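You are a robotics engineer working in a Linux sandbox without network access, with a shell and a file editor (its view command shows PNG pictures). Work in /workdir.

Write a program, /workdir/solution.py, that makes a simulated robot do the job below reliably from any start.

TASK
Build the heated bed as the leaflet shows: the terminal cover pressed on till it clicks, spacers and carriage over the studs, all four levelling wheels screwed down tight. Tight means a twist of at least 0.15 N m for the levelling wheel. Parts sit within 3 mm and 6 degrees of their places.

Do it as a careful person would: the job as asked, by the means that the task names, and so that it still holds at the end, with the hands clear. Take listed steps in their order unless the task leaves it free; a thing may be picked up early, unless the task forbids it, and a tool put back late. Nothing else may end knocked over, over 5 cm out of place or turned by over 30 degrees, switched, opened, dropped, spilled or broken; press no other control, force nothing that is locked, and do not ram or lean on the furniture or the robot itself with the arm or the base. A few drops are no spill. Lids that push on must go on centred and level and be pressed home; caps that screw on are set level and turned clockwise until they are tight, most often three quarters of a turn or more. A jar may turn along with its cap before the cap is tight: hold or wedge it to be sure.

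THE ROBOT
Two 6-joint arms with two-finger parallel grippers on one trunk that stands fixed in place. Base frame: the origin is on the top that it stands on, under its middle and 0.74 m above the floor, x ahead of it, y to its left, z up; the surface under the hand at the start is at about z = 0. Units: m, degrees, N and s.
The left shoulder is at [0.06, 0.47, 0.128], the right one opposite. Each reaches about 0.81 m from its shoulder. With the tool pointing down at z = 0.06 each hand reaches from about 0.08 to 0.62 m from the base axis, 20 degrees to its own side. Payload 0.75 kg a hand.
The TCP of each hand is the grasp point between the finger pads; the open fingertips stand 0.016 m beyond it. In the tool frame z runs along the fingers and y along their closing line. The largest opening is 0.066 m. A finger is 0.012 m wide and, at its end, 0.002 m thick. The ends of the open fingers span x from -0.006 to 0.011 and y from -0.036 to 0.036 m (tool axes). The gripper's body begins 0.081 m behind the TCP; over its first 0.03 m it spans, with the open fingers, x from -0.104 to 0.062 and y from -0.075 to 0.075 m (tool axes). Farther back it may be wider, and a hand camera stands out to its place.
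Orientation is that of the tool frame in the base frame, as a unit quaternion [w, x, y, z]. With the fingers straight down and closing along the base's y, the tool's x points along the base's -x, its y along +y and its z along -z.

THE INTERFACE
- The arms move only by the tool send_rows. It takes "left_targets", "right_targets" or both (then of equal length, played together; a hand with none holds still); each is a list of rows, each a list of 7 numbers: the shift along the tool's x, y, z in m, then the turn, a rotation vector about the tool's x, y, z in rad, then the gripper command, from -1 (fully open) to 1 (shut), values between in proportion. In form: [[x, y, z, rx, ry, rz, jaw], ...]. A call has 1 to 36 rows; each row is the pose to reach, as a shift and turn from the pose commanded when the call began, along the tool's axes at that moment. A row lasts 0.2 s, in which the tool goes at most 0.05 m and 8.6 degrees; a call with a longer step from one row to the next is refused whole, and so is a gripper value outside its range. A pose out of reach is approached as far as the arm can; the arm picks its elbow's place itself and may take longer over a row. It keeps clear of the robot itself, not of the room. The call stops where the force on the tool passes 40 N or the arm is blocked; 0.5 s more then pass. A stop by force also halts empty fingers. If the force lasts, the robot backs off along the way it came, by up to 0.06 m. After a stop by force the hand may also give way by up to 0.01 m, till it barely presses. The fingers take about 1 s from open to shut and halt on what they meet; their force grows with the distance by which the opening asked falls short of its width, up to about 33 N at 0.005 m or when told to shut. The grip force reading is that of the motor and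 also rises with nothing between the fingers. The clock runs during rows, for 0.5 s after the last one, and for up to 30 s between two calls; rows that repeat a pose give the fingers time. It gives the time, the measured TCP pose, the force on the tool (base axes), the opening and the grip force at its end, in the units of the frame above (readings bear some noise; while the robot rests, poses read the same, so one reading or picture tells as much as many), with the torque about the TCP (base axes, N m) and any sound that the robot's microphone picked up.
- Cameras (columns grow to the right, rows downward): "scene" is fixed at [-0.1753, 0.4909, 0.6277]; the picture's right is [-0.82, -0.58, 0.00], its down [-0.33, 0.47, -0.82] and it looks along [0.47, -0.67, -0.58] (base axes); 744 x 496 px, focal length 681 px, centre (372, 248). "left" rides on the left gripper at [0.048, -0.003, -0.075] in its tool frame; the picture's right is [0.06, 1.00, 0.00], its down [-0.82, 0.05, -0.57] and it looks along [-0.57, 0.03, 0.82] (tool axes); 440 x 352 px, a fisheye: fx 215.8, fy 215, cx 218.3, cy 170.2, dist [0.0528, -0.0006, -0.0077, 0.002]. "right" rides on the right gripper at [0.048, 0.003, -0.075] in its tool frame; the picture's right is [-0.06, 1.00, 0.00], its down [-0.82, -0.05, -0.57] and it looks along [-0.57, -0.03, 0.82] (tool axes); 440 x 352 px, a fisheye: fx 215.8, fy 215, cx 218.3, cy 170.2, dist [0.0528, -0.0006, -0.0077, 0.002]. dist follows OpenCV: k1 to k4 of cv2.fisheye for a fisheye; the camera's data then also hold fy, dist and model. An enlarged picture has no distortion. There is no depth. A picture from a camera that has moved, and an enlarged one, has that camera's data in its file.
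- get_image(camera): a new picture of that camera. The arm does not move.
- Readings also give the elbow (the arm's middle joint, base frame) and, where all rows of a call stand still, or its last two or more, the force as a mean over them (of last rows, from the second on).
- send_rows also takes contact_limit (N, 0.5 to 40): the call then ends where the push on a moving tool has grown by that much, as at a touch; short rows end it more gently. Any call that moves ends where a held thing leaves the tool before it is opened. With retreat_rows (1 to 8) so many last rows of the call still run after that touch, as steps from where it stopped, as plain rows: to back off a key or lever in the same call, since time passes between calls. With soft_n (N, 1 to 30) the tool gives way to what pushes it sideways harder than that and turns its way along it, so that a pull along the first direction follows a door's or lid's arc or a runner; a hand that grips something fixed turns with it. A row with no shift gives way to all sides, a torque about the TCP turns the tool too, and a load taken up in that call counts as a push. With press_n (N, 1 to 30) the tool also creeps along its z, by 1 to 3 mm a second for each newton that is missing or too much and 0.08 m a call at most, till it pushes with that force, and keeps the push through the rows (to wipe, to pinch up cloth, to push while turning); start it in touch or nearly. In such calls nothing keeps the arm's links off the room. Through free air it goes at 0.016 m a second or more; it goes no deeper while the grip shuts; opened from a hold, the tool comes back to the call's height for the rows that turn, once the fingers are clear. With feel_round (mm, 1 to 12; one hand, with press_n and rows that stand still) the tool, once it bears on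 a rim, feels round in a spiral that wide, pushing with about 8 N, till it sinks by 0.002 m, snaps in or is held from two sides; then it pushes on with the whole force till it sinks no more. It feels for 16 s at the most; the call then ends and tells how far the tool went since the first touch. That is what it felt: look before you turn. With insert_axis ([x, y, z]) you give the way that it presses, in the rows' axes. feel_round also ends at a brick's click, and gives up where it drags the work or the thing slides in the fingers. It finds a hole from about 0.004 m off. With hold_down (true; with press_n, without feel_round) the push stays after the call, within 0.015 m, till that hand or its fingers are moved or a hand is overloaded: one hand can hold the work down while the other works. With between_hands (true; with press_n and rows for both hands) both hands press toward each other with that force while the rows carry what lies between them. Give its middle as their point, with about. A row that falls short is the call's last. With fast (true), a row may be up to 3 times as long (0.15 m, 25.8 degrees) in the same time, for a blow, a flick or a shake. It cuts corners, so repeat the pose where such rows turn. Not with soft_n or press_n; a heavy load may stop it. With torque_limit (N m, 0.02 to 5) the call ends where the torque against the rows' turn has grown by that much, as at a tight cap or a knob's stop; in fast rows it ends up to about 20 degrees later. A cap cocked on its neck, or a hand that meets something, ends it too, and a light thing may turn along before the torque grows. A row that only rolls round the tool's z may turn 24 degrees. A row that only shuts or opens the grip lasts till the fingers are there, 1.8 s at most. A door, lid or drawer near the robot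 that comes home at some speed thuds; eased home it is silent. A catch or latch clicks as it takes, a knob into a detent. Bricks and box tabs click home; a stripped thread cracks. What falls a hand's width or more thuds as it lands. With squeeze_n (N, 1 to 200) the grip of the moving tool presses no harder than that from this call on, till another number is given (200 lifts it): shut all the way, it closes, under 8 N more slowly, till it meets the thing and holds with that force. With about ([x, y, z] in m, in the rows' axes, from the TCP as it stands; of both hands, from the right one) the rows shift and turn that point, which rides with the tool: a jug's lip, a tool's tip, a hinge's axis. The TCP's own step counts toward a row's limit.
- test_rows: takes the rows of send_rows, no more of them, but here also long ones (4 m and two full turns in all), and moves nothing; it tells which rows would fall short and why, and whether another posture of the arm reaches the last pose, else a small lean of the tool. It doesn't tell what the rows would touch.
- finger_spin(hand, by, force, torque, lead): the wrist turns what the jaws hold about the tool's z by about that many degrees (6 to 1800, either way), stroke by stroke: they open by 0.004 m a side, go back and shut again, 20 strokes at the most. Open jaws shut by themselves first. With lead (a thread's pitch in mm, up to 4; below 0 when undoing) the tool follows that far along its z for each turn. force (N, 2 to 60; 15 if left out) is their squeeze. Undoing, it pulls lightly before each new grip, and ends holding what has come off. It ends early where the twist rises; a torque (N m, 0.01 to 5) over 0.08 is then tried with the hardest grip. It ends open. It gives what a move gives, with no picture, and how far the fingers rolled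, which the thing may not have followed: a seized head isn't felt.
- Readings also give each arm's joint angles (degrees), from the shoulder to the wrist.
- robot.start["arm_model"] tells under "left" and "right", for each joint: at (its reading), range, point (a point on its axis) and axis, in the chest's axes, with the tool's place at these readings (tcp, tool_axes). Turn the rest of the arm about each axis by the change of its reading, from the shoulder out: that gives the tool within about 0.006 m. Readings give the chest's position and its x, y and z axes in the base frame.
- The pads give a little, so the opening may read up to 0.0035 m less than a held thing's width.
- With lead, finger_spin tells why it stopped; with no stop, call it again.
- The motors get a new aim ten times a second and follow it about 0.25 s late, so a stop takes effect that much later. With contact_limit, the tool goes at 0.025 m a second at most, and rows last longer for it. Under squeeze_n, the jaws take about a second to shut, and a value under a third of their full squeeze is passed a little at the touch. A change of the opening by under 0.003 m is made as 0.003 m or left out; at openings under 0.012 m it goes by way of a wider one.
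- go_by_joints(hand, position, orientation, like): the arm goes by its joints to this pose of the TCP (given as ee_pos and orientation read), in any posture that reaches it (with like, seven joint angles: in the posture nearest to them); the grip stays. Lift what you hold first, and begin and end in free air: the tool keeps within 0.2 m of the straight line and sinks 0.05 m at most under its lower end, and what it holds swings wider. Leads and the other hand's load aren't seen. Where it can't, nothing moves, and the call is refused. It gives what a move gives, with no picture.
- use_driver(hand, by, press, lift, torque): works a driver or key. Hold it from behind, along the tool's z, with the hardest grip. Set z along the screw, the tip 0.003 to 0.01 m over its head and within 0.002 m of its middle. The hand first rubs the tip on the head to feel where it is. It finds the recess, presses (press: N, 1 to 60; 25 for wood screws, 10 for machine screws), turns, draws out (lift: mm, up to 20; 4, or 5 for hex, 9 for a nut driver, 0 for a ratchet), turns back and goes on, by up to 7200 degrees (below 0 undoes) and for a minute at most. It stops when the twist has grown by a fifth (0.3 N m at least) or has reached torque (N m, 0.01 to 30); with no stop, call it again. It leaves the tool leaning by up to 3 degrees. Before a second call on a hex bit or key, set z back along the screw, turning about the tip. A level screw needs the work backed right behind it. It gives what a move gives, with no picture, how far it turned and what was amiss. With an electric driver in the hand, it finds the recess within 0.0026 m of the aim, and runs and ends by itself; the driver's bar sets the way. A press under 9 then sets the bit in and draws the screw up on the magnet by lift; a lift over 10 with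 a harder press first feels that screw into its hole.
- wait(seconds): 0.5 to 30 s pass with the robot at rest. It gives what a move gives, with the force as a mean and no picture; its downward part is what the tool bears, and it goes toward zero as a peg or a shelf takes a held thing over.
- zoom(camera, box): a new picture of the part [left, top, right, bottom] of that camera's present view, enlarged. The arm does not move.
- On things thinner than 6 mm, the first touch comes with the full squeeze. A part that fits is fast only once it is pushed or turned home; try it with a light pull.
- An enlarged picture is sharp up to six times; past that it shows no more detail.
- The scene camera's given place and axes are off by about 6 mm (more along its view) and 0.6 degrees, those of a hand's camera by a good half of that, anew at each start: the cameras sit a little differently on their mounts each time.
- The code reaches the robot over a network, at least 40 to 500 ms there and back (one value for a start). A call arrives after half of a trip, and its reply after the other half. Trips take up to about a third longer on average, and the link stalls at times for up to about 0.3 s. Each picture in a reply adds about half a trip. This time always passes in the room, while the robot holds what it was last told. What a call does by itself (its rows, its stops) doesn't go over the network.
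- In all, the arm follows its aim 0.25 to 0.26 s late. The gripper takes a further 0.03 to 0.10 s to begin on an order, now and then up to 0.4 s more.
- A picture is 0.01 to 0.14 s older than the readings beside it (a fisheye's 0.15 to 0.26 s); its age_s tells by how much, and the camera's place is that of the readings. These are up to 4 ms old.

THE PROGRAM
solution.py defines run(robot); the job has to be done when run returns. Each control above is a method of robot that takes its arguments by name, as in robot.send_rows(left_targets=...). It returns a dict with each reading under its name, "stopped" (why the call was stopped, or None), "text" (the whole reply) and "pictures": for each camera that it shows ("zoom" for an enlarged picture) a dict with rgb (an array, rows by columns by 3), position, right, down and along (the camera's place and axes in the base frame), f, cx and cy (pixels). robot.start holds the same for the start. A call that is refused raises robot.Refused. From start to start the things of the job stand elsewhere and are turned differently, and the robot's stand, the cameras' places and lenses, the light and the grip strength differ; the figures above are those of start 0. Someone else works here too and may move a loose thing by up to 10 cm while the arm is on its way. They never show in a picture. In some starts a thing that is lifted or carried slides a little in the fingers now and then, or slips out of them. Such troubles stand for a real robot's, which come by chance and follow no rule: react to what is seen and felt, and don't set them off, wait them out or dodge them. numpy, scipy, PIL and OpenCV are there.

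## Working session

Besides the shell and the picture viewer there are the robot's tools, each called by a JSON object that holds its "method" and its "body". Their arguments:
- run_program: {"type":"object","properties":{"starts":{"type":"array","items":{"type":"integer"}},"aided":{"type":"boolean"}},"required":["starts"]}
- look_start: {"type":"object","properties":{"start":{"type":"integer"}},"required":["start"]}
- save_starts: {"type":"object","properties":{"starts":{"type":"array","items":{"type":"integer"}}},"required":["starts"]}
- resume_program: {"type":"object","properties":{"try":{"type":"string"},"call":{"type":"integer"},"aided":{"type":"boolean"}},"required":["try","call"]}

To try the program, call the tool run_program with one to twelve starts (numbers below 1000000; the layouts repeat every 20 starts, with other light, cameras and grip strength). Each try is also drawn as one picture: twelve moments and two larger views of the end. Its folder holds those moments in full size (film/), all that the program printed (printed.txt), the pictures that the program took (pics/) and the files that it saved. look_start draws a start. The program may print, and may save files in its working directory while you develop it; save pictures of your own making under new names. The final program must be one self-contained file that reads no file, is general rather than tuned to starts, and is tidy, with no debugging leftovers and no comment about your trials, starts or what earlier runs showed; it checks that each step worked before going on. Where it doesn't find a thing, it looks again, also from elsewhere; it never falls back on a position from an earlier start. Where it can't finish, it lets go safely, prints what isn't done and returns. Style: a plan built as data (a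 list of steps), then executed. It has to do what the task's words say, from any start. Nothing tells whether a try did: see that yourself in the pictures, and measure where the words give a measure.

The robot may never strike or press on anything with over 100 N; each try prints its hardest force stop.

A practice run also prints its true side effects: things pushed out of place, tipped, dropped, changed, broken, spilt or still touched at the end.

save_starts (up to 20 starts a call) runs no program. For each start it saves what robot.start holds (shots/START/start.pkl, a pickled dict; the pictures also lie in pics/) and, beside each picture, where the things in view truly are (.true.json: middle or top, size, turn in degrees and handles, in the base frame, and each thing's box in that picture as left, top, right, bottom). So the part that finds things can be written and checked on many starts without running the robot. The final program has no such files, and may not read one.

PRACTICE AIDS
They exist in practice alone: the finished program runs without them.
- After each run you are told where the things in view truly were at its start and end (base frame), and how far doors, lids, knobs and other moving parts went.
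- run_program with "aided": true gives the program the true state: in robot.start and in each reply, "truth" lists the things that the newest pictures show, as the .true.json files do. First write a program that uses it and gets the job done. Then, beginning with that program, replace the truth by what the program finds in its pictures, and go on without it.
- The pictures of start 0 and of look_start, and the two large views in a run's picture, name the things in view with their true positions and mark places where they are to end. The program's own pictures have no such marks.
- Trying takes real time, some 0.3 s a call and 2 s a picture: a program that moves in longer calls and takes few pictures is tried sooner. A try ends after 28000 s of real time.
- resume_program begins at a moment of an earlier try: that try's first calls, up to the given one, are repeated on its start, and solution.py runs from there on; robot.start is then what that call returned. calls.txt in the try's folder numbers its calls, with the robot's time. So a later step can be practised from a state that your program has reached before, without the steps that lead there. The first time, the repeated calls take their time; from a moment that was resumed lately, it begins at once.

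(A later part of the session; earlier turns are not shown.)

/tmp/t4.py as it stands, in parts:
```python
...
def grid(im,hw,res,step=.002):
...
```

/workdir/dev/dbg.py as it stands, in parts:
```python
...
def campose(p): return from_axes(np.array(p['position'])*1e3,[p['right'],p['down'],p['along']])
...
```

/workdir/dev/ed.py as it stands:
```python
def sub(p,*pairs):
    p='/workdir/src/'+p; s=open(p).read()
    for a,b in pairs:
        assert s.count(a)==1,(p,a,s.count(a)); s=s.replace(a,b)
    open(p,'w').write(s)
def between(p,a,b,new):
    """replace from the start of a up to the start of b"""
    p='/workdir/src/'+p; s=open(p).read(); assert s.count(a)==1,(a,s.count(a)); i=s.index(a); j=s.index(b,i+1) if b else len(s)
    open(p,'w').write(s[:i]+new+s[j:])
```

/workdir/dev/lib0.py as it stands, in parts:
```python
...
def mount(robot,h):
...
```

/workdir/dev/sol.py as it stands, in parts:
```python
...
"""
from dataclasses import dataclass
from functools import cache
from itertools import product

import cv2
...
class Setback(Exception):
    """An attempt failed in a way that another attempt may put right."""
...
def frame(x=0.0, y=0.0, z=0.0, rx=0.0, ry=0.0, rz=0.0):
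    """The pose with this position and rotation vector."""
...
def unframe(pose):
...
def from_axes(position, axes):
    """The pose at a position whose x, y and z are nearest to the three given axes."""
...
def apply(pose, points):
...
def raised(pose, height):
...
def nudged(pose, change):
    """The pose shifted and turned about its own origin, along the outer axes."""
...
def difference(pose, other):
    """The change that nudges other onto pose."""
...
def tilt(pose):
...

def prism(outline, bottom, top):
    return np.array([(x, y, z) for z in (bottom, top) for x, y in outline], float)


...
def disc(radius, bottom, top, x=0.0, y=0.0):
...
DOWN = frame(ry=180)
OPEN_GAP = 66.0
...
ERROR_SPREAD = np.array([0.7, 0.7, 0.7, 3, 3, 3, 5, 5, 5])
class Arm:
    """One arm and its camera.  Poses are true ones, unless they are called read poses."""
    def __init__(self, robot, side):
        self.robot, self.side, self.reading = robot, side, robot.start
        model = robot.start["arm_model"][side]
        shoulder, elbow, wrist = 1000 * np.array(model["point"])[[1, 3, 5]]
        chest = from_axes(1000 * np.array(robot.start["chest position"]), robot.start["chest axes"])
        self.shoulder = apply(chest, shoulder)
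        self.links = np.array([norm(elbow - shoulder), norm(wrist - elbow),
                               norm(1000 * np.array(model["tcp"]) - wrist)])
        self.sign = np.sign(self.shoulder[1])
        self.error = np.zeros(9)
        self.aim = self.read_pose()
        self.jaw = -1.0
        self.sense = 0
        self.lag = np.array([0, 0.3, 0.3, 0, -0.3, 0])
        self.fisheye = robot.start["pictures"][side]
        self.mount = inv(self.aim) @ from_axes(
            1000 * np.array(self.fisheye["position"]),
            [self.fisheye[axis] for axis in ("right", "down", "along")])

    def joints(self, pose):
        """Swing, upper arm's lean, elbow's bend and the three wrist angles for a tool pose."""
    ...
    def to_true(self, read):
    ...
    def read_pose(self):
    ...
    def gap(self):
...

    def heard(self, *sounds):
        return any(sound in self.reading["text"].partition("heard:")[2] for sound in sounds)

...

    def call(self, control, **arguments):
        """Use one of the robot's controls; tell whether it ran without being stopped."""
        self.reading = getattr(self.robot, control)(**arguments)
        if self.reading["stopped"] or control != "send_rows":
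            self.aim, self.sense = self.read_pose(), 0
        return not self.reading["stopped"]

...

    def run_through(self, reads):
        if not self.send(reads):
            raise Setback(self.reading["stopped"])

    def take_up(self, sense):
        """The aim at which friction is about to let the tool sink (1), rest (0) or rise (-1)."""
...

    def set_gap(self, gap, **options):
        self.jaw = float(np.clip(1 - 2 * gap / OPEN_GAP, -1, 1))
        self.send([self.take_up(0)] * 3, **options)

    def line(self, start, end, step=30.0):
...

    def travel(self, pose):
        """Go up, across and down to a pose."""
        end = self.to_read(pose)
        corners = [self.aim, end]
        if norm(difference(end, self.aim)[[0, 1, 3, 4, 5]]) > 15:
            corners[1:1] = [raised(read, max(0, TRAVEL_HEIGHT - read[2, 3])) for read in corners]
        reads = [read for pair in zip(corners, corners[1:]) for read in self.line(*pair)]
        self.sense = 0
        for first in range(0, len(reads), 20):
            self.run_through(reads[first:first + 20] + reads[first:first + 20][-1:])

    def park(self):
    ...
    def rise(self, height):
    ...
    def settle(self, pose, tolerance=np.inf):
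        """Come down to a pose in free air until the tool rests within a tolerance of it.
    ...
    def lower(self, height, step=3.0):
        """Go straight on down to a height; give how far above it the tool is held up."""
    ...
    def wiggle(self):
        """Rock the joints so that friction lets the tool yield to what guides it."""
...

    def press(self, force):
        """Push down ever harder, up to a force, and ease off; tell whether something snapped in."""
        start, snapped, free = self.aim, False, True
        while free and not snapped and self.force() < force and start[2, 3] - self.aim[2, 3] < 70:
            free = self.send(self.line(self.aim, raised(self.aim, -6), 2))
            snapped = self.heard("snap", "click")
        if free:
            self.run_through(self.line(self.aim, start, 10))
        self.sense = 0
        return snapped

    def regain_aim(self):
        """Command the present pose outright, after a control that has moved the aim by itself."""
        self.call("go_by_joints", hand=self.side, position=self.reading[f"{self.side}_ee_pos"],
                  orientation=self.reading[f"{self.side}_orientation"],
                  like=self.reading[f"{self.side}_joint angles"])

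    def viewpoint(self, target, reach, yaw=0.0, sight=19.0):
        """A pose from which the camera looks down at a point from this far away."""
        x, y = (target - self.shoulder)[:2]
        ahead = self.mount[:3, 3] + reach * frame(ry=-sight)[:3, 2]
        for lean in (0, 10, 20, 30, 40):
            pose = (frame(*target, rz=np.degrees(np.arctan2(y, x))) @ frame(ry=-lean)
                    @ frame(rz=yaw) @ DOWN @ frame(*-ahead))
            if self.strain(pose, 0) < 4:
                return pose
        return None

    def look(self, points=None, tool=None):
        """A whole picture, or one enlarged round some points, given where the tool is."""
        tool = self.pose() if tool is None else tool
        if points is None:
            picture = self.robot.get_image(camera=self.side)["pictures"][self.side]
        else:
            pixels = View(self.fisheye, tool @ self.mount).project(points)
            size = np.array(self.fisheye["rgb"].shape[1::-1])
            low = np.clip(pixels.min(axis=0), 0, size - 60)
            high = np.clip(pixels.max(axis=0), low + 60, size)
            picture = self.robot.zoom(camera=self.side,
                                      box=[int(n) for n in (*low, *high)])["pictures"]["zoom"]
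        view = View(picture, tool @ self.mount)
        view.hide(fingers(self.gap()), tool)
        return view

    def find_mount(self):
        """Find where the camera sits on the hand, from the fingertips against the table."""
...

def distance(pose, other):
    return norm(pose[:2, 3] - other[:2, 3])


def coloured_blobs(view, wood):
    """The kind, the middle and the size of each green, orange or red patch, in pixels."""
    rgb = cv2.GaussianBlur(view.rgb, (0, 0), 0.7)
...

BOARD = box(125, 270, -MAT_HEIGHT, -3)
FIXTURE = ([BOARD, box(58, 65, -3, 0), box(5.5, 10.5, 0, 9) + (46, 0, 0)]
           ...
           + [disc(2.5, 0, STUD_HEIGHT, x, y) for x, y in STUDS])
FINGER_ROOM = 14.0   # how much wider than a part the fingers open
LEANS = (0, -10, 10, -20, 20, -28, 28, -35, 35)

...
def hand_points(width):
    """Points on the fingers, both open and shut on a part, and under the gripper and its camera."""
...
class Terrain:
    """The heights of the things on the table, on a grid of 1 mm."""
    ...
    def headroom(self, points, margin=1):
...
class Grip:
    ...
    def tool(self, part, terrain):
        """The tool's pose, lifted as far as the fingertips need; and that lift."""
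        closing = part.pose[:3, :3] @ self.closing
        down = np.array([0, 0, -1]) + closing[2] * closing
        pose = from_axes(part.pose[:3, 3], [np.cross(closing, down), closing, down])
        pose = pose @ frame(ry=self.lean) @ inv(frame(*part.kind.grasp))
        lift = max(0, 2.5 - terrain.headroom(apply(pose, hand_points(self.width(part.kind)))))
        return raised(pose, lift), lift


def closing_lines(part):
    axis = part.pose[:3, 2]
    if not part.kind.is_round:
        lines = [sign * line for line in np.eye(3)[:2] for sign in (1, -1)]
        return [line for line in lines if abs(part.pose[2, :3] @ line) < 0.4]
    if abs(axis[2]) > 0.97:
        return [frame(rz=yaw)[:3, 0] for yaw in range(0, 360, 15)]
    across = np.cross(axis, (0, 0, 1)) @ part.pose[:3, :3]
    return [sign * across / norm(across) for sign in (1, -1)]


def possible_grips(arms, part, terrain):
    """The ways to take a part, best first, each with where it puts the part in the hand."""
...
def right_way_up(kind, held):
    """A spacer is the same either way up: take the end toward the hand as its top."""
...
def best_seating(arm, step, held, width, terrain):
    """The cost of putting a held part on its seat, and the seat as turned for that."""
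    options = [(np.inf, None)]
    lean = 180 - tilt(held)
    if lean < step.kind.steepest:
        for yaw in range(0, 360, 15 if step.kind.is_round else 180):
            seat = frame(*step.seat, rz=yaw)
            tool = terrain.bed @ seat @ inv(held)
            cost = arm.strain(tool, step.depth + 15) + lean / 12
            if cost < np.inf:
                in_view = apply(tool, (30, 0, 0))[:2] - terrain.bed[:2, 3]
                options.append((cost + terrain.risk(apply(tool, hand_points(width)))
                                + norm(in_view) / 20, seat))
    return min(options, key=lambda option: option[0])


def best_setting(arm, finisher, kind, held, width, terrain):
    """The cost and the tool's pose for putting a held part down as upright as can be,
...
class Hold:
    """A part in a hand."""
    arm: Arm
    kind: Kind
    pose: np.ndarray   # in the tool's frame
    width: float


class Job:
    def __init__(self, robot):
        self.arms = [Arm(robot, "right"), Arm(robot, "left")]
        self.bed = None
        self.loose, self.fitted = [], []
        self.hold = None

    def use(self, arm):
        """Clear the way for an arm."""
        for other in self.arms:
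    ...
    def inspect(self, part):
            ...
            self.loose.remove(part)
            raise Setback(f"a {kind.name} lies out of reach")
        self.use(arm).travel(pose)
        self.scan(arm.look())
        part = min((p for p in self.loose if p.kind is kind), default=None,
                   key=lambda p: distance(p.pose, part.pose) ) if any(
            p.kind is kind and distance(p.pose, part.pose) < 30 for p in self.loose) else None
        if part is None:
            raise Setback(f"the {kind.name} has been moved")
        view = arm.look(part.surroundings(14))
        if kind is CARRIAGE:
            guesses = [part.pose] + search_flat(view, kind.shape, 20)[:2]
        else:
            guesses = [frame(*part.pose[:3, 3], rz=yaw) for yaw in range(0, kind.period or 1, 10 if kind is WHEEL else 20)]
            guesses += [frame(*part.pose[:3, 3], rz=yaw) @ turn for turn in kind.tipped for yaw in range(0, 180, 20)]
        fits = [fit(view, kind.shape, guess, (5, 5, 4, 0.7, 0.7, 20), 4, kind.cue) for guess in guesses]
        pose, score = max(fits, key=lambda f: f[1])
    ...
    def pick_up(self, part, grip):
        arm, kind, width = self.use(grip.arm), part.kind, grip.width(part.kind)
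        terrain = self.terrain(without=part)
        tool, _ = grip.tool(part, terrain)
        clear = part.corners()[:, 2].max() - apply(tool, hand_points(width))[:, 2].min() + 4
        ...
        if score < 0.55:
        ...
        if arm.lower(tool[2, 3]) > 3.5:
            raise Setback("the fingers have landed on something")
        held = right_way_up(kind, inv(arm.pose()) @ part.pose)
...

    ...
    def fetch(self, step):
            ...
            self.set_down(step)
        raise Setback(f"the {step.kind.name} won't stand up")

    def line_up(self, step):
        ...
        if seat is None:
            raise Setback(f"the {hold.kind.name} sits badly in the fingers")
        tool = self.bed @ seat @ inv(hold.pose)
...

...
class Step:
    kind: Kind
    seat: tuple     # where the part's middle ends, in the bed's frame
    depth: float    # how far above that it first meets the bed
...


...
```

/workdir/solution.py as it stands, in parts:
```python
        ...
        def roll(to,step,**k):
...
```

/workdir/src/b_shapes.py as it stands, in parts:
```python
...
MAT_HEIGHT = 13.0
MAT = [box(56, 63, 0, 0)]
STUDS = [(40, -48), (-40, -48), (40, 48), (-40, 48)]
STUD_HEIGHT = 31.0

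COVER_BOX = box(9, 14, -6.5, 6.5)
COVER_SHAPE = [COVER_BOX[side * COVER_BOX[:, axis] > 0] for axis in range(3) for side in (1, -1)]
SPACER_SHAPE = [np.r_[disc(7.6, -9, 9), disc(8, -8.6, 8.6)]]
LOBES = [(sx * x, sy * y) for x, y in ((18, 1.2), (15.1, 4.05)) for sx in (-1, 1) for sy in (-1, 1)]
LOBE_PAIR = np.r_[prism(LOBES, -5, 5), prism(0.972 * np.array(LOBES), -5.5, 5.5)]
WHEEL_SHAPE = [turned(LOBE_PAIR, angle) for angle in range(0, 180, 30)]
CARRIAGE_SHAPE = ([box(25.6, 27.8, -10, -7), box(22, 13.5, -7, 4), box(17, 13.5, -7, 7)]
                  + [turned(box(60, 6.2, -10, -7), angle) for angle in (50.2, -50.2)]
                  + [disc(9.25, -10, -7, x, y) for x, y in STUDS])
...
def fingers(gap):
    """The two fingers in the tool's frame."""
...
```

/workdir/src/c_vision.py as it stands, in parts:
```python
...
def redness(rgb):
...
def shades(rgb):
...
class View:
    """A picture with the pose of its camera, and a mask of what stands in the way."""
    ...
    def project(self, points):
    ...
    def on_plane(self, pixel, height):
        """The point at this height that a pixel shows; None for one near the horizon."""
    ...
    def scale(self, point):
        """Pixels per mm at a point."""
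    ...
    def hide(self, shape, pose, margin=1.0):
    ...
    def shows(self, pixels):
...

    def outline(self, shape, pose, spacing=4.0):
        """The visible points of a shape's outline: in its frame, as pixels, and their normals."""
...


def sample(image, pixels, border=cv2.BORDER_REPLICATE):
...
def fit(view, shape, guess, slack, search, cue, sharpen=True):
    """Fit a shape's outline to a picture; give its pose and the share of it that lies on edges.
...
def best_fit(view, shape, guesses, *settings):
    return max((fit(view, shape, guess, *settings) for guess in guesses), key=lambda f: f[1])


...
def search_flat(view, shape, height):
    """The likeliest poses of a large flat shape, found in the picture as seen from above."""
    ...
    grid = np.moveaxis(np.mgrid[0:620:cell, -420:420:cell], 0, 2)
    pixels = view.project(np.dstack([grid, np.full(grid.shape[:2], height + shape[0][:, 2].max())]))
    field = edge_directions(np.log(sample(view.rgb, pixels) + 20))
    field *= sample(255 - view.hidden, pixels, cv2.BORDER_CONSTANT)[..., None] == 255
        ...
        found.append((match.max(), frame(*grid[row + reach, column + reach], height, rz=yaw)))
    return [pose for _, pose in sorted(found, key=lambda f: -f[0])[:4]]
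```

```bash
cd /workdir; cat > src/g_workplace.py <<'E'
# ----------------------------------------------------------------------------- workplace

# Places (x, y toward the arm's own side) and turns of the hand from which to search the table.
OVERVIEWS = (((370, 135, 0), (210, 135, 0)),
             ((400, 270, -50), (260, 30, 60), (200, 280, 40)),
             ((380, 60, 100), (150, 130, -70), (330, 300, 70)))


@dataclass
class Hold:
    """A part in a hand."""
    arm: Arm
    kind: Kind
    pose: np.ndarray   # in the tool's frame
    width: float


class Workplace:
    """What is known of the bed and the parts, and the ways to look at them."""

    def __init__(self, robot):
        self.arms = [Arm(robot, "right"), Arm(robot, "left")]
        self.bed = None
        self.loose = []    # parts, in the base frame
        self.fitted = []   # parts, in the bed's frame
        self.hold = None

    def use(self, arm):
        """Clear the way for an arm."""
        for other in self.arms:
            if other is not arm:
                other.park()
        return arm

    def nearest_arm(self, point):
        return min(self.arms, key=lambda arm: norm(arm.shoulder - point))

    def built(self, bed):
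        return [Part(part.kind, bed @ part.pose) for part in self.fitted]

    def terrain(self, without=None):
        return Terrain(self.bed, self.built(self.bed) + [p for p in self.loose if p is not without])

    def overviews(self, arm, places):
        for x, y, yaw in places:
            self.use(arm).travel(frame(x, y * arm.sign, 250, rz=yaw * arm.sign) @ DOWN, OPEN_GAP)
            yield arm.look()

    def prepare(self):
        """Find the cameras' mounts, the bed, the arms' errors and the loose parts."""
        for arm in self.arms:
            if not arm.calibrated:
                self.use(arm).find_mount()
                if self.bed is None:
                    self.search_bed(arm)
                self.calibrate(arm)
                self.survey(arm, OVERVIEWS[0])

    def search_bed(self, arm):
        for view in self.overviews(arm, chain(*OVERVIEWS)):
            self.bed = find_bed(view)
            if self.bed is not None:
                return
        raise Setback("the bed is nowhere to be seen")

    def calibrate(self, arm):
        """Find how far the arm's readings are off, from how it sees the bed from several sides."""
        seen = []
        for yaw in (0, 70, -70, 35, -35, 100, -100):
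            viewpoint = arm.viewpoint(self.bed[:3, 3], 215, yaw, 12)
            if viewpoint is None or len(seen) == 3:
                continue
            self.use(arm).travel(viewpoint)
            view = arm.look(apply(self.bed, box(95, 100, 0, 0)))
            guesses = [level(guess, self.bed) for guess in search_flat(view, MAT, MAT_HEIGHT)]
            pose, score = best_fit(view, MAT, [self.bed, *guesses], (8, 8, 10, 3, 3, 4), 7,
                                   darkness, False)
            if score > 0.82:
                seen.append((arm.read_pose(), inv(arm.pose()) @ pose))
                self.adjust(arm, seen)
        if len(seen) < 2:
            raise Setback(f"the {arm.side} camera does not show the bed")
        arm.calibrated = True

    def adjust(self, arm, seen):
        """Choose the arm's errors, and with the first arm the bed's place, to fit what was seen."""
        start, freedom = self.bed, 30.0 if arm is self.arms[0] else 0.01

        def misfit(values):
            arm.error = values[:9] * ERROR_SPREAD
            self.bed = nudged(start, freedom * np.r_[values[9:11], 0, 0, 0, values[11]])
            misses = [difference(arm.to_true(read) @ bed, self.bed) for read, bed in seen]
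            return np.r_[np.ravel(np.divide(misses, (0.5, 0.5, 0.5, 0.2, 0.2, 0.2))), values]

        misfit(least_squares(misfit, np.zeros(12), diff_step=1e-4).x)

    def survey(self, arm, places):
        """Look over the table for the loose parts, and see that the bed is still in its place."""
        for view in self.overviews(arm, places):
            bed = find_bed(view)
            if bed is not None and distance(bed, self.bed) > 25:
                self.bed = level(bed, self.bed)
            if not any(part.kind is CARRIAGE for part in self.loose + self.fitted):
                self.loose += find_carriage(view)
            self.scan(view)

    def scan(self, view):
        """Bring the list of the small loose parts up to date with a picture."""
        for part in self.built(self.bed):
            view.hide(part.kind.shape, part.pose, 0.03 * view.camera[2, 3])
        self.loose = [part for part in self.loose if part.kind is CARRIAGE
                      or not view.overlooks(part.surroundings(3)[::5])]
        new = []
        for part, whole in find_coloured_parts(view, self.bed):
            same = [other for other in self.loose + new if other.kind is part.kind
                    and distance(other.pose, part.pose) < 1.5 * part.kind.half[1] + 4]
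            if not same or whole and not set(same) & set(new):
                self.loose = [other for other in self.loose if other not in same]
                new.append(part)
        wanted = [kind for kind in (COVER, SPACER, WHEEL)
                  if sum(part.kind is kind for part in self.fitted) < kind.count]
        self.loose += [part for part in new if part.kind in wanted]

    def choose(self, kind, arm):
        """A loose part of a kind: one that lies on the bed, else the nearest to an arm."""
        for places in ((), *OVERVIEWS):
            for looker in self.arms:
                self.survey(looker, places)
            parts = [part for part in self.loose if part.kind is kind]
            if parts:
                return min(parts, key=lambda part: (distance(part.pose, self.bed) > 75,
                                                    norm(part.pose[:3, 3] - arm.shoulder)))
        raise Setback(f"no loose {kind.name} is to be seen")

    def approach(self, part):
        """Bring a camera over a part; give that arm, and the part as it is found from there."""
        kind = part.kind
        for _ in range(3):
            middle = part.pose[:3, 3]
            arm = min(self.arms, key=lambda a: norm(a.shoulder - middle) + 0.2 * abs(a.aim[1, 3]))
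            viewpoint = arm.viewpoint(middle, 210 if kind is CARRIAGE else 165)
            if viewpoint is None:
                self.loose.remove(part)
                raise Setback(f"a {kind.name} lies out of reach")
            self.use(arm).travel(viewpoint, OPEN_GAP)
            self.scan(arm.look())
            shift, part = min(((distance(p.pose, part.pose), p) for p in self.loose
                               if p.kind is kind), key=itemgetter(0), default=(np.inf, None))
            if shift < 15:
                return arm, part
            if shift > 130:
                break
        self.loose = []
        raise Setback(f"the {kind.name} has been moved")

    def inspect(self, part):
        """Look at a part from close by; give it with its exact pose."""
        arm, part = self.approach(part)
        view = arm.look(part.surroundings(14))
        pose = identify(view, part)
        if pose is None or any(other.kind is part.kind and distance(other.pose, pose) < 12
                               for other in self.built(self.bed)):
            self.loose.remove(part)
            raise Setback(f"what looked like a loose {part.kind.name} is none")
        part.pose = pose
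        if part.kind is COVER:
            part.pose = (hollow_down(view, pose) if abs(pose[2, 2]) > 0.6
                         else self.see_tipped_cover(arm, part))
        return part

    def see_tipped_cover(self, arm, part):
        """The pose of a cover that lies on a side, from a look at one of its broad faces."""
        middle, axis = part.pose[:3, 3], part.pose[:3, 2]
        viewpoints = [arm.viewpoint(middle, 160, yaw, 42) for yaw in range(-120, 121, 20)]
        viewpoints = [pose for pose in viewpoints if pose is not None]
        viewpoints.sort(key=lambda pose: -abs(axis @ (apply(pose, arm.mount[:3, 3]) - middle)))
        for viewpoint in viewpoints[:3]:
            arm.travel(viewpoint)
            view = arm.look(part.surroundings(14))
            guesses = [nudged(part.pose, (x, y, 0, 0, 0, 0))
                       for x, y in product((0, -5, 5), repeat=2)]
            pose, score = best_fit(view, COVER_SHAPE, guesses, (5, 5, 4, 3, 3, 4), 3, shades)
            if score > 0.75:
                return part.pose @ inv(pose) @ hollow_down(view, pose)
        raise Setback("the cover's open side can't be made out")

    def see_bed(self, arm, bed, parts):
        """The bed's exact pose as an arm sees it from where it is, past these parts on it."""
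        view = arm.look(apply(bed, box(66, 73, 0, 0)))
        if self.hold:
            view.hide(self.hold.kind.shape, arm.pose() @ self.hold.pose, 2)
        hand = view.hidden
        for searches in ((8, 4), (3,)):
            view.hidden = hand.copy()
            for part in parts:
                view.hide(part.kind.shape, bed @ part.pose, 2)
            bed, score = max((fit(view, MAT, bed, (3, 3, 1.5, 0.4, 0.4, 1), search, darkness, False)
                              for search in searches), key=itemgetter(1))
        if score < 0.7:
            self.loose = []
            raise Setback("the bed's rim is not where it was expected")
        return bed

    def see_held(self):
        """Measure how the part sits in the fingers."""
        hold, kind = self.hold, self.hold.kind
        if not -5 < hold.arm.gap() - hold.width < 3:
            raise Setback(f"the fingers don't hold the {kind.name} as they should")
        view = hold.arm.look(Part(kind, hold.pose).surroundings(6), np.eye(4))
        spin, spins = (10, (0, 15)) if kind is WHEEL else (2, (0,))
        pose, score = fit(view, kind.shape, hold.pose, (2, 1, 2, 1, 3, spin), 2.5, kind.cue)
        if score < 0.8:
            guesses = [nudged(hold.pose, (0, 0, slide, 0, pitch, yaw))
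                       for slide, pitch, yaw in product((0, 4), (0, -12, 12), spins)]
            other = best_fit(view, kind.shape, guesses, (4, 1, 4, 2, 12, spin), 5, kind.cue)
            if other[1] > score + 0.05:
                pose, score = other
        if score < 0.5:
            raise Setback(f"the {kind.name} can't be made out in the fingers")
        hold.pose = pose


E
cat > src/h_job.py <<'E'
# ------------------------------------------------------------------------------- the job

ATTEMPTS = 10
PRESS_FORCE = 33.0   # N
TWIST = 0.28         # N m, beyond the wrist's own friction
STROKE = 160.0       # how far the wrist rolls either way from its middle
PITCH = 0.8          # of the studs' thread


class Job(Workplace):
    """The handling of the parts."""

    def __init__(self, robot):
        super().__init__(robot)
        self.placed = None    # the hold in which the present step's part was last put on
        self.clicked = False

    def carry_out(self, step):
        """Do a step, trying again after setbacks; tell whether it is done."""
        self.placed = None
        for _ in range(ATTEMPTS):
            try:
                self.prepare()
                self.empty_hand(step)
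                self.fit_part(step)
                return True
            except Setback as setback:
                print(f"{step.name}: {setback}")
        return False

    def fit_part(self, step):
        """Go on with the part that already sits on the seat, or else fetch one."""
        part = self.see_seat(step)[0] if self.placed else None
        if part:
            arm = self.placed.arm
            tool = arm.pose()
            tool[:3, 3] += part.pose[:3, 3] - apply(tool, part.kind.grasp)
            self.close_on(arm, part, tool, self.placed.width)
        else:
            self.fetch(step)
            self.put_on(step)
        try:
            step.fasten(self)
        finally:
            self.let_go()
        part, height = self.see_seat(step)
        if part is None or height > 2.8:
            raise Setback(f"the {step.kind.name} is not down on its seat")
        self.fitted.append(Part(step.kind, frame(*step.seat)))

    def see_seat(self, step):
        """The part that sits on a step's seat and how far above it, if there is one."""
        arm, kind = self.use(self.placed.arm), step.kind
        for turn in (0, 25):
            seat = self.placed.seat @ frame(rz=turn if kind.is_round else 0)
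            arm.travel(raised(self.bed @ seat @ inv(self.placed.pose), 40 + turn),
                       self.placed.width + FINGER_ROOM)
            seat = self.see_bed(arm, self.bed, [*self.fitted, Part(kind, seat)]) @ seat
            view = arm.look(Part(kind, seat).surroundings(9))
            guesses = [seat @ frame(z=height, rz=yaw) for height in (0, 4)
                       for yaw in ((0, 10, 20) if kind is WHEEL else (0,))]
            slack = (0.7, 0.7, 3, 1, 1, 10 if kind is WHEEL else 1)
            pose, score = best_fit(view, kind.shape, guesses, slack, 2.5, kind.cue)
            if score > 0.55 and distance(pose, seat) < 3:
                return Part(kind, pose), pose[2, 3] - seat[2, 3]
        self.placed, self.loose = None, []
        return None, None

    # ---- taking and leaving

    def fetch(self, step):
        """Get a part into a hand so that it can go on its seat, by way of the table if need be."""
        finisher = self.nearest_arm(apply(self.bed, step.seat))
        part = self.choose(step.kind, finisher)
        for _ in range(5):
            part = self.inspect(part)
            grip, direct = plan_grip(self.arms, finisher, part, step, self.terrain(without=part))
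            self.pick_up(part, grip)
            if direct:
                return
            part = self.set_down(finisher)
        raise Setback(f"the {step.kind.name} won't stand up")

    def pick_up(self, part, grip):
        arm, kind, width = self.use(grip.arm), part.kind, grip.width(part.kind)
        terrain = self.terrain(without=part)
        hover = above(part, grip.tool(part, terrain)[0], width)
        arm.travel(raised(hover, 35), width + FINGER_ROOM)
        arm.settle(raised(hover, 10))
        view = arm.look(part.surroundings(10))
        pose, score = max((fit(view, kind.shape, part.pose, (4, 4, 2, 0.7, 0.7, 3), search, kind.cue)
                           for search in (3, 7)), key=itemgetter(1))
        if score < 0.6:
            raise Setback(f"the {kind.name} has been moved")
        part.pose = pose
        self.close_on(arm, part, grip.tool(part, terrain)[0], width)
        self.loose.remove(part)
        arm.rise(22)
        self.see_held()

    def close_on(self, arm, part, tool, width):
        """Come down over a part and shut the fingers on it."""
        arm.settle(above(part, tool, width), 0.7 if part.kind is WHEEL else 1.2)
        if arm.lower(tool[2, 3]) > 4.5:
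            raise Setback("the fingers have landed on something")
        held = right_way_up(part.kind, inv(arm.pose()) @ part.pose)
        held[1, 3] = 0
        self.hold = Hold(arm, part.kind, held, width)
        arm.set_gap(0, squeeze_n=part.kind.squeeze)

    def let_go(self):
        if self.hold:
            hold, self.hold = self.hold, None
            hold.arm.set_gap(hold.width + FINGER_ROOM)
            hold.arm.rise(35)

    def set_down(self, finisher):
        hold, arm = self.hold, self.hold.arm
        _, tool = best_setting(arm, finisher, hold.kind, hold.pose, hold.width, self.terrain())
        if tool is None:
            raise Setback(f"there is no room to put the {hold.kind.name} down")
        arm.travel(raised(tool, 40))
        arm.settle(raised(tool, 16))
        arm.lower(tool[2, 3] - 2)
        self.loose.append(Part(hold.kind, tool @ hold.pose))
        self.let_go()
        return self.loose[-1]

    def empty_hand(self, step):
        """Put down what a setback has left in the fingers; if it is gone, forget the table."""
        if self.hold:
            self.hold.arm.rise(10)
            if self.hold.arm.gap() > 4:
                self.set_down(self.nearest_arm(apply(self.bed, step.seat)))
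            else:
                self.let_go()
                self.loose = []

    def withdraw(self, step):
        """Leave the hands empty and clear of the work."""
        with suppress(Setback):
            self.empty_hand(step)
        for action in (self.let_go, *(arm.park for arm in self.arms)):
            with suppress(Setback):
                action()

    # ---- putting on and fastening

    def line_up(self, step):
        """Bring the held part exactly over its seat; give the tool's pose with it put on."""
        hold, arm, bed = self.hold, self.hold.arm, self.bed
        _, hold.seat = best_seating(arm, step, hold.pose, hold.width, self.terrain())
        if hold.seat is None:
            raise Setback(f"the {hold.kind.name} sits badly in the fingers")
        arm.travel(raised(hold.seated(bed), step.entry + 35))
        arm.settle(raised(hold.seated(bed), step.entry + 15))
        for attempt in range(5):
            self.see_held()
            if 180 - tilt(hold.pose) > hold.kind.steepest + 3:
                raise Setback(f"the {hold.kind.name} has tilted in the fingers")
            if attempt < 2:
                bed = self.see_bed(arm, bed, self.fitted)
            miss = difference(raised(bed @ hold.seat, step.entry + 3.5), arm.pose() @ hold.pose)
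            if attempt and max(norm(miss[:2]), 0 if hold.kind.is_round else abs(miss[5])) < 0.7:
                break
            arm.settle(raised(hold.seated(bed), step.entry + 3.5), 0.55)
        return raised(hold.seated(bed), step.rest)

    def put_on(self, step):
        """Lower the held part over its studs or the terminal until it rests."""
        arm = self.hold.arm
        for _ in range(3):
            resting = self.line_up(step)[2, 3]
            self.placed, self.clicked = self.hold, False
            if all(arm.slide_down(resting + height)
                   for height in sorted({max(step.entry - step.rest - 9, -2.5), -2.5})[::-1]):
                return
            arm.rise(step.entry + 10)
        raise Setback(f"the {step.kind.name} keeps catching")

    def leave_loose(self):
        """A spacer or the carriage only has to lie on what is under it."""

    def press_home(self):
        """Press the cover till it clicks: in the grip, or else with the shut fingertips."""
        arm = self.hold.arm
        self.clicked = self.clicked or arm.press(PRESS_FORCE)
        if not self.clicked:
            tool = arm.pose()
            tool[:3, 3] += apply(tool @ self.hold.pose, (0, 0, 6.5)) - apply(tool, (4, 0, 16))
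            self.let_go()
            arm.set_gap(4)
            arm.settle(raised(tool, 10), 1.5)
            arm.lower(tool[2, 3])
            self.clicked = arm.press(PRESS_FORCE)
            arm.rise(25)
        if not self.clicked:
            raise Setback("the cover has not clicked")

    def tighten(self):
        """Run the wheel down stroke by stroke, then turn it gently until the twist is enough."""
        hold, arm = self.hold, self.hold.arm
        arm.roll(STROKE, 10, torque_limit=0.2)
        frictions = []
        for _ in range(9):
            arm.set_gap(hold.width + 9)
            arm.roll(-STROKE, 23)
            frictions.append(-arm.torque())
            arm.set_gap(0, squeeze_n=WHEEL.squeeze)
            if arm.roll(STROKE, 10, lead=PITCH, torque_limit=0.2):
                continue
            wanted, twists = TWIST + max(np.mean(frictions), 0), [0]
            for angle in np.arange(arm.joints(arm.aim)[5] + 4, STROKE, 4)[:18]:
                arm.roll(angle, 2)
                twists.append(arm.torque())
                if abs(arm.gap() - hold.width) > 4:
                    raise Setback("the fingers have slipped off the wheel")
                if np.mean(twists[-2:]) > wanted:
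                    return
        raise Setback("the wheel does not get tight")


# ------------------------------------------------------------------------------ the plan

@dataclass
class Step:
    name: str
    kind: Kind
    seat: tuple     # where the part's middle ends, in the bed's frame
    entry: float    # how far above that it first meets its studs or the terminal
    rest: float     # how far above that it rests until it is fastened
    fasten: object


PLAN = [
    Step("press the terminal cover on", COVER, (46, 0, 6.5), 9, 0.5, Job.press_home),
    *(Step(f"put a spacer over stud {number}", SPACER, (x, y, 9), STUD_HEIGHT, 0, Job.leave_loose)
      for number, (x, y) in enumerate(STUDS, 1)),
    Step("put the carriage over the studs", CARRIAGE, (0, 0, 28), 13, 0, Job.leave_loose),
    *(Step(f"screw a wheel down on stud {number}", WHEEL, (x, y, 26.5), 10, 3.3, Job.tighten)
      for number, (x, y) in enumerate(STUDS, 1)),
]


def run(robot):
    job = Job(robot)
    done = list(takewhile(job.carry_out, PLAN))
    job.withdraw(PLAN[min(len(done), len(PLAN) - 1)])
    for step in PLAN[len(done):]:
        print(f"Not done: {step.name}")
    if len(done) == len(PLAN):
        print("The bed is built.")
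E
rm src/g_job.py
PYTHONPATH=dev python - <<'E'
from ed import *
sub('a_geom.py',('''from dataclasses import dataclass
from functools import cache
from itertools import product
''','''from contextlib import suppress
from dataclasses import dataclass
from functools import cache
from itertools import chain, product, takewhile
from operator import itemgetter
'''),('''def prism(''','''def distance(pose, other):
    """How far apart two poses are as seen from above."""
    return norm(pose[:2, 3] - other[:2, 3])


def prism('''))
sub('c_vision.py',('''    def outline(self''','''    def overlooks(self, points):
        """Whether the points lie in sight and well below the camera."""
        across = norm((points - self.camera[:3, 3])[:, :2], axis=1)
        return across.max() < 0.9 * self.camera[2, 3] and self.shows(self.project(points)).all()

    def outline(self'''),
('key=lambda f: f[1])','key=itemgetter(1))'),
('''    return [pose for _, pose in sorted(found, key=lambda f: -f[0])[:4]]''','''    return [pose for _, pose in sorted(found, key=itemgetter(0))[-3:]]'''),
('''    pixels = view.project(np.dstack([grid, np.full(grid.shape[:2], height + shape[0][:, 2].max())]))
''','''    top = np.full(grid.shape[:2], height + shape[0][:, 2].max())
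    pixels = view.project(np.dstack([grid, top]))
'''))
sub('d_arm.py',
('''        self.error = np.zeros(9)
''','''        self.error, self.calibrated = np.zeros(9), False
'''),
('''    def heard(self''','''    def torque(self):
        return self.reading[f"{self.side}_torque"][2]

    def heard(self'''),
('''    def set_gap(self, gap, **options):
        self.jaw = float(np.clip(1 - 2 * gap / OPEN_GAP, -1, 1))
        self.send([self.take_up(0)] * 3, **options)
''','''    def set_gap(self, gap, **options):
        self.opening = gap
        self.send([self.take_up(0)] * 3, **options)
'''),
('self.jaw = -1.0','self.opening = OPEN_GAP'),
('''    def travel(self, pose):
        """Go up, across and down to a pose."""
''','''    def travel(self, pose, gap=None):
        """Go up, across and down to a pose, and on the way open the fingers to a gap."""
        self.opening = gap or self.opening
'''),
('''    def press(self''','''    def slide_down(self, height):
        """Go down to about a height, wiggling where something catches; tell whether it got there."""
        if self.lower(height) > 6:
            self.wiggle()
        return self.pose()[2, 3] < height + 6

    def press(self'''),
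)
between('d_arm.py','    def call(self','    def run_through','''    def ask(self, control, **arguments):
        try:
            return getattr(self.robot, control)(**arguments)
        except self.robot.Refused as refusal:
            raise Setback(str(refusal)) from refusal

    def send(self, reads, **options):
        """Go through some read poses; tell whether the call ran without being stopped."""
        jaw = float(np.clip(1 - 2 * self.opening / OPEN_GAP, -1, 1))
        steps = [unframe(inv(self.aim) @ read) for read in reads]
        rows = [[*step[:3] / 1000, *np.radians(step[3:]), jaw] for step in steps]
        self.reading = self.ask("send_rows", **{f"{self.side}_targets": rows}, **options)
        self.aim = reads[-1]
        if self.reading["stopped"]:
            self.aim, self.sense = self.read_pose(), 0
        return not self.reading["stopped"]

''')
between('d_arm.py','    def regain_aim','    def viewpoint','''    def roll(self, angle, step, lead=0.0, **options):
        """Roll the last joint to an angle, following a thread; tell whether it got there."""
        start = self.take_up(1) if lead else self.aim
        turn = angle - self.joints(start)[5]
        shares = np.linspace(0, 1, int(abs(turn) / step) + 2)[1:]
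        return self.send([start @ frame(z=lead * part / 360, rz=part) for part in shares * turn],
                         **options)

''')
sub('d_arm.py',('self.robot.get_image(camera=self.side)','self.ask("get_image", camera=self.side)'),
('''            picture = self.robot.zoom(camera=self.side,
                                      box=[int(n) for n in (*low, *high)])["pictures"]["zoom"]''',
'''            reply = self.ask("zoom", camera=self.side, box=[int(n) for n in (*low, *high)])
            picture = reply["pictures"]["zoom"]'''))
sub('g_workplace.py',('''    width: float


class''','''    width: float
    seat: np.ndarray = None   # where it is to go, in the bed's frame

    def seated(self, bed):
        """The tool's pose with the part on its seat; for a wheel it stands along the stud."""
        held = self.pose
        if self.kind is WHEEL:
            held = from_axes(held[:3, 3], np.transpose(held[:3, :3] * np.diag([1, 1, 0]).sum(0)[:, None] * (1, 1, 0) - np.diag([0, 0, 1])))
        return bed @ self.seat @ inv(held)


class'''))
sub('g_workplace.py',('''            held = from_axes(held[:3, 3], np.transpose(held[:3, :3] * np.diag([1, 1, 0]).sum(0)[:, None] * (1, 1, 0) - np.diag([0, 0, 1])))
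''','''            held = frame(*held[:3, 3], rz=heading(held)) @ frame(rx=180)
'''))
sub('a_geom.py',('''def distance(''','''def heading(pose):
    return np.degrees(np.arctan2(pose[1, 0], pose[0, 0]))


def distance('''))
E
cat > src/e_parts.py <<'E'
# --------------------------------------------------------------------------------- parts

@dataclass(eq=False)
class Kind:
    name: str
    count: int
    shape: list
    cue: object      # the measure of colour in which its edges stand out
    half: tuple      # half the size of what the fingers hold
    is_round: bool
    tipped: tuple    # the turns that lay it on a side
    grasp: tuple     # where its middle is held, in the tool's frame
    squeeze: float   # N
    steepest: float  # how far the tool may lean when it puts the part on


COVER = Kind("terminal cover", 1, COVER_SHAPE, shades, half=(9, 14, 6.5), is_round=False,
             tipped=(frame(ry=90), frame(rx=90)), grasp=(3, 0, 13), squeeze=40, steepest=24)
SPACER = Kind("spacer", 4, SPACER_SHAPE, redness, half=(8, 8, 9), is_round=True,
              tipped=(frame(ry=90),), grasp=(3, 0, 13), squeeze=12, steepest=24)
CARRIAGE = Kind("carriage", 1, CARRIAGE_SHAPE, shades, half=(22, 13.5, 7), is_round=False,
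                tipped=(), grasp=(3, 0, 12), squeeze=30, steepest=30)
WHEEL = Kind("levelling wheel", 4, WHEEL_SHAPE, redness, half=(18, 18, 5.5), is_round=True,
             tipped=(), grasp=(0, 0, 13), squeeze=40, steepest=4)


@dataclass(eq=False)
class Part:
    kind: Kind
    pose: np.ndarray

    def corners(self):
        return apply(self.pose, np.vstack(self.kind.shape))

    def surroundings(self, margin):
        """Points that enclose the part with a margin."""
        return (self.corners()[:, None] + box(margin, margin, -margin, margin)).reshape(-1, 3)

    def rested(self, ground):
        return Part(self.kind, raised(self.pose, ground - self.corners()[:, 2].min()))


def level(bed, like):
    """The bed's pose made level and of the right height, facing the same way as another."""
    about_face = 180 if bed[:3, 0] @ like[:3, 0] < 0 else 0
    return frame(*bed[:2, 3], MAT_HEIGHT, rz=heading(bed) + about_face)


def find_bed(view):
    """The bed's pose if a picture shows the whole of it; the pale terminal marks its x."""
    guesses = [guess @ frame(rz=turn) for guess in search_flat(view, MAT, MAT_HEIGHT)
               for turn in (0, 90)]
    pose, score = best_fit(view, MAT, guesses, (5, 5, 10, 3, 3, 4), 7, darkness, False)
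    if score < 0.85 or not view.shows(view.project(apply(pose, MAT[0]))).all():
        return None
    terminal = box(2, 8, 9, 9) + (46, 0, 0)
    return level(pose, max((pose, pose @ frame(rz=180)),
                           key=lambda bed: view.colours(apply(bed, terminal)).mean()))


def find_carriage(view):
    guesses = search_flat(view, CARRIAGE_SHAPE, 20)
    pose, score = best_fit(view, CARRIAGE_SHAPE, guesses, (5, 5, 5, 1, 1, 4), 6, shades)
    return [Part(CARRIAGE, pose)] if score > 0.75 else []


def coloured_blobs(view, wood):
    """The kind, the middle and the size of each green, orange or red patch, in pixels."""
    rgb = cv2.GaussianBlur(view.rgb, (0, 0), 0.7)
    red, green, blue = np.moveaxis(rgb, 2, 0)
    hue = (green - blue) / np.maximum(red - blue, 1)
    greenish = (redness(rgb) < wood - 34) & (green > 1.15 * blue) & (green > 25)
    reddish = (redness(rgb) > wood + 25) & (red > 30)
    for mask in (greenish, reddish):
        opened = cv2.morphologyEx(np.uint8(mask & (view.hidden == 0)), cv2.MORPH_OPEN,
                                  np.ones((3, 3), np.uint8))
        count, labels, stats, middles = cv2.connectedComponentsWithStats(opened)
        for label in sorted(range(1, count), key=lambda n: -stats[n, cv2.CC_STAT_AREA]):
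            is_orange = np.median(hue[labels == label]) > 0.27
            kind = COVER if mask is greenish else SPACER if is_orange else WHEEL
            yield kind, middles[label], stats[label, cv2.CC_STAT_AREA]


def find_coloured_parts(view, bed):
    """The covers, spacers and wheels below a camera, each with whether it shows whole."""
    board = apply(bed, np.mgrid[-110:110:8, -260:260:8, -3:-2].reshape(3, -1).T)
    colours = view.colours(board[view.shows(view.project(board))])
    wood = np.median(redness(colours[colours[:, 0] >= np.median(colours[:, 0])]))
    for kind, pixel, area in coloured_blobs(view, wood):
        point = view.on_plane(pixel, MAT_HEIGHT)
        if point is None:
            continue
        x, y, _ = apply(inv(bed), point)
        ground = MAT_HEIGHT + BOARD[:, 2].max() if (abs(np.r_[x, y]) < BOARD[-1, :2]).all() else 0
        point = view.on_plane(pixel, ground + 1.2 * kind.half[2])
        size = area / view.scale(point) ** 2 / (np.pi * kind.half[0] * kind.half[1])
        if (0.4 < size < 5 and point[0] > 70 and x < 150 and abs(y) < 350
                and view.overlooks(point[None])):
            yield Part(kind, frame(*point)), size > 0.75


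def identify(view, part):
    """The exact pose of a part that lies about there, whichever way up; None if there is none."""
    kind = part.kind
    if kind is CARRIAGE:
        guesses = [part.pose, *search_flat(view, kind.shape, 20)]
    else:
        guesses = [frame(*part.pose[:3, 3], rz=yaw) @ turn
                   for turn in (np.eye(4), *kind.tipped) for yaw in range(0, 180, 20)]
    fits = [fit(view, kind.shape, guess, (5, 5, 4, 0.7, 0.7, 20), 4, kind.cue) for guess in guesses]
    pose, score = max(fits, key=itemgetter(1))
    if score < 0.9:
        leaning = best_fit(view, kind.shape, [flat for flat, _ in fits], (5, 5, 4, 25, 25, 25), 3,
                           kind.cue)
        if leaning[1] > score + 0.1:
            pose, score = leaning
    return pose if score > 0.6 else None


def hollow_down(view, pose):
    """A cover's pose with z toward its closed top, from the broad face that a picture shows."""
    if apply(inv(pose), view.camera[:3, 3])[2] < 0:
        pose = pose @ frame(ry=180)
    steps = np.linspace(-1, 1, 15)
    square = np.array([(u, v, 1) for s in steps for u, v in ((s, 1), (s, -1), (1, s), (-1, s))])
    rim, inside = (shades(view.colours(apply(pose, square * size), blur=1.5))
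                   for size in ((8.1, 13.1, 6.5), (5, 10, 6.5)))
    is_hollow = np.median(abs(rim - inside)[:, 1]) > 5
    return pose @ frame(ry=180) if is_hollow else pose


E
PYTHONPATH=dev python - <<'E'
from ed import *
sub('c_vision.py',('''    def overlooks(self''','''    def colours(self, points, blur=0.3):
        return sample(cv2.GaussianBlur(self.rgb, (0, 0), blur), self.project(points)[None])[0]

    def overlooks(self'''))
between('f_plan.py','BOARD = box','FINGER_ROOM','')
sub('b_shapes.py',('''STUD_HEIGHT = 31.0
''','''STUD_HEIGHT = 31.0
BOARD = box(125, 270, -MAT_HEIGHT, -3)
FIXTURE = [BOARD, box(58, 65, -3, 0), box(5.5, 10.5, 0, 9) + (46, 0, 0),
           *(box(14, 14, -3, 2) + (1.28 * x, 1.21 * y, 0) for x, y in STUDS),
           *(disc(2.5, 0, STUD_HEIGHT, x, y) for x, y in STUDS)]
'''))
sub('f_plan.py',
('''        lift = max(0, 2.5 - terrain.headroom(apply(pose, hand_points(self.width(part.kind)))))
''','''        floating = np.clip(terrain.headroom(part.corners(), 0), -3, 3)
        hand = apply(pose, hand_points(self.width(part.kind)))
        lift = max(0, 2.2 + floating - terrain.headroom(hand))
'''),
('step.depth + 15','step.entry + 15'),
('''def closing_lines(''','''def above(part, tool, width):
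    """The tool's pose raised until the fingertips just clear the part's top."""
    tips = apply(tool, hand_points(width))[:, 2].min()
    return raised(tool, part.corners()[:, 2].max() + 4 - tips)


def closing_lines('''))
s=open('/workdir/src/f_plan.py').read().rstrip('\n')
s=s.replace('key=lambda option: option[0]','key=itemgetter(0)')
s+='''


def plan_grip(arms, finisher, part, step, terrain):
    """The best way to take a part, and whether it can go straight to its seat from there."""
    grips = possible_grips(arms, part, terrain)
    least, best = DETOUR_COST, None
    for grip, held in grips:
        if grip.cost < least - 1:
            cost = grip.cost + best_seating(grip.arm, step, held, grip.width(part.kind), terrain)[0]
            least, best = min((least, best), (cost, grip), key=itemgetter(0))
    if best:
        return best, True
    least = np.inf
    for grip, held in sorted(grips, key=lambda g: g[0].cost + max(0, 145 - tilt(g[1])) / 2)[:8]:
        cost = grip.cost + best_setting(grip.arm, finisher, part.kind, held,
                                        grip.width(part.kind), terrain)[0]
        least, best = min((least, best), (cost, grip), key=itemgetter(0))
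    if best is None:
        raise Setback(f"there is no room to take the {part.kind.name}")
    return best, False


'''
s=s.replace('''LEANS = (0''','''DETOUR_COST = 16.0   # of putting a part down on the way, against the costs of awkward grips
LEANS = (0''')
open('/workdir/src/f_plan.py','w').write(s)
E
./build.sh; python -c "
import sys; sys.path.insert(0,'dev'); import sol"; python -m pyflakes dev/sol.py 2>&1 | head; cat > /tmp/t.py <<'E'
import sys,json,time; sys.path.insert(0,'/workdir/dev')
from dbg import *
def load(f):
    p=json.load(open(f+'.json')); p['rgb']=cv2.imread(f+'.png')[...,::-1]; return View(p,campose(p))
for st,z in ((8,11),(1,19)):
  for n in (44,48,51,53,56):
    v=load(f'runs/010_start{st}/pics/0{n}_zoom')
    m=(redness(cv2.GaussianBlur(v.rgb,(0,0),2))<-20); px=np.argwhere(m).mean(0)[::-1]
    T=identify(v,Part(COVER,frame(*v.on_plane(px,z))))
    if T is None: print(st,n,None); continue
    H=hollow_down(v,T); eye=apply(inv(H),v.camera[:3,3]); 
    if eye[2]<0: T=H@frame(ry=180)
    else: T=H
    steps = np.linspace(-1, 1, 15)
    square = np.array([(u, w, 1) for s in steps for u, w in ((s, 1), (s, -1), (1, s), (-1, s))])
    rim, inside = (shades(v.colours(apply(T, square * size), blur=1.5)) for size in ((8.1, 13.1, 6.5), (5, 10, 6.5)))
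    print(st,n,H[:3,2],round(eye[2]/norm(eye),2),np.percentile(abs(rim-inside)[:,1],[25,50,75]))
E
python /tmp/t.py
```

```text
python3.13: No module named pyflakes
8 44 [-0.99 -0.1   0.02] 0.21 [0.44 1.21 2.27]
8 48 [-0.99 -0.1   0.02] 0.26 [1.11 1.91 5.13]
8 51 [-0.99 -0.11  0.01] 0.66 [0.69 1.23 2.12]
8 53 [-0.99 -0.1   0.03] -0.07 [2.74 7.38 9.97]
8 56 [-0.99 -0.1   0.06] -0.69 [ 4.53 19.64 23.21]
1 44 [0.01 0.05 1.  ] 0.95 [1.16 1.72 2.4 ]
1 48 [0.   0.01 1.  ] 0.76 [0.3  0.89 2.22]
1 51 None
1 53 [0.01 0.01 1.  ] 0.75 [0.32 0.77 1.47]
1 56 [0.02 0.01 1.  ] 0.77 [0.62 1.13 2.02]
```

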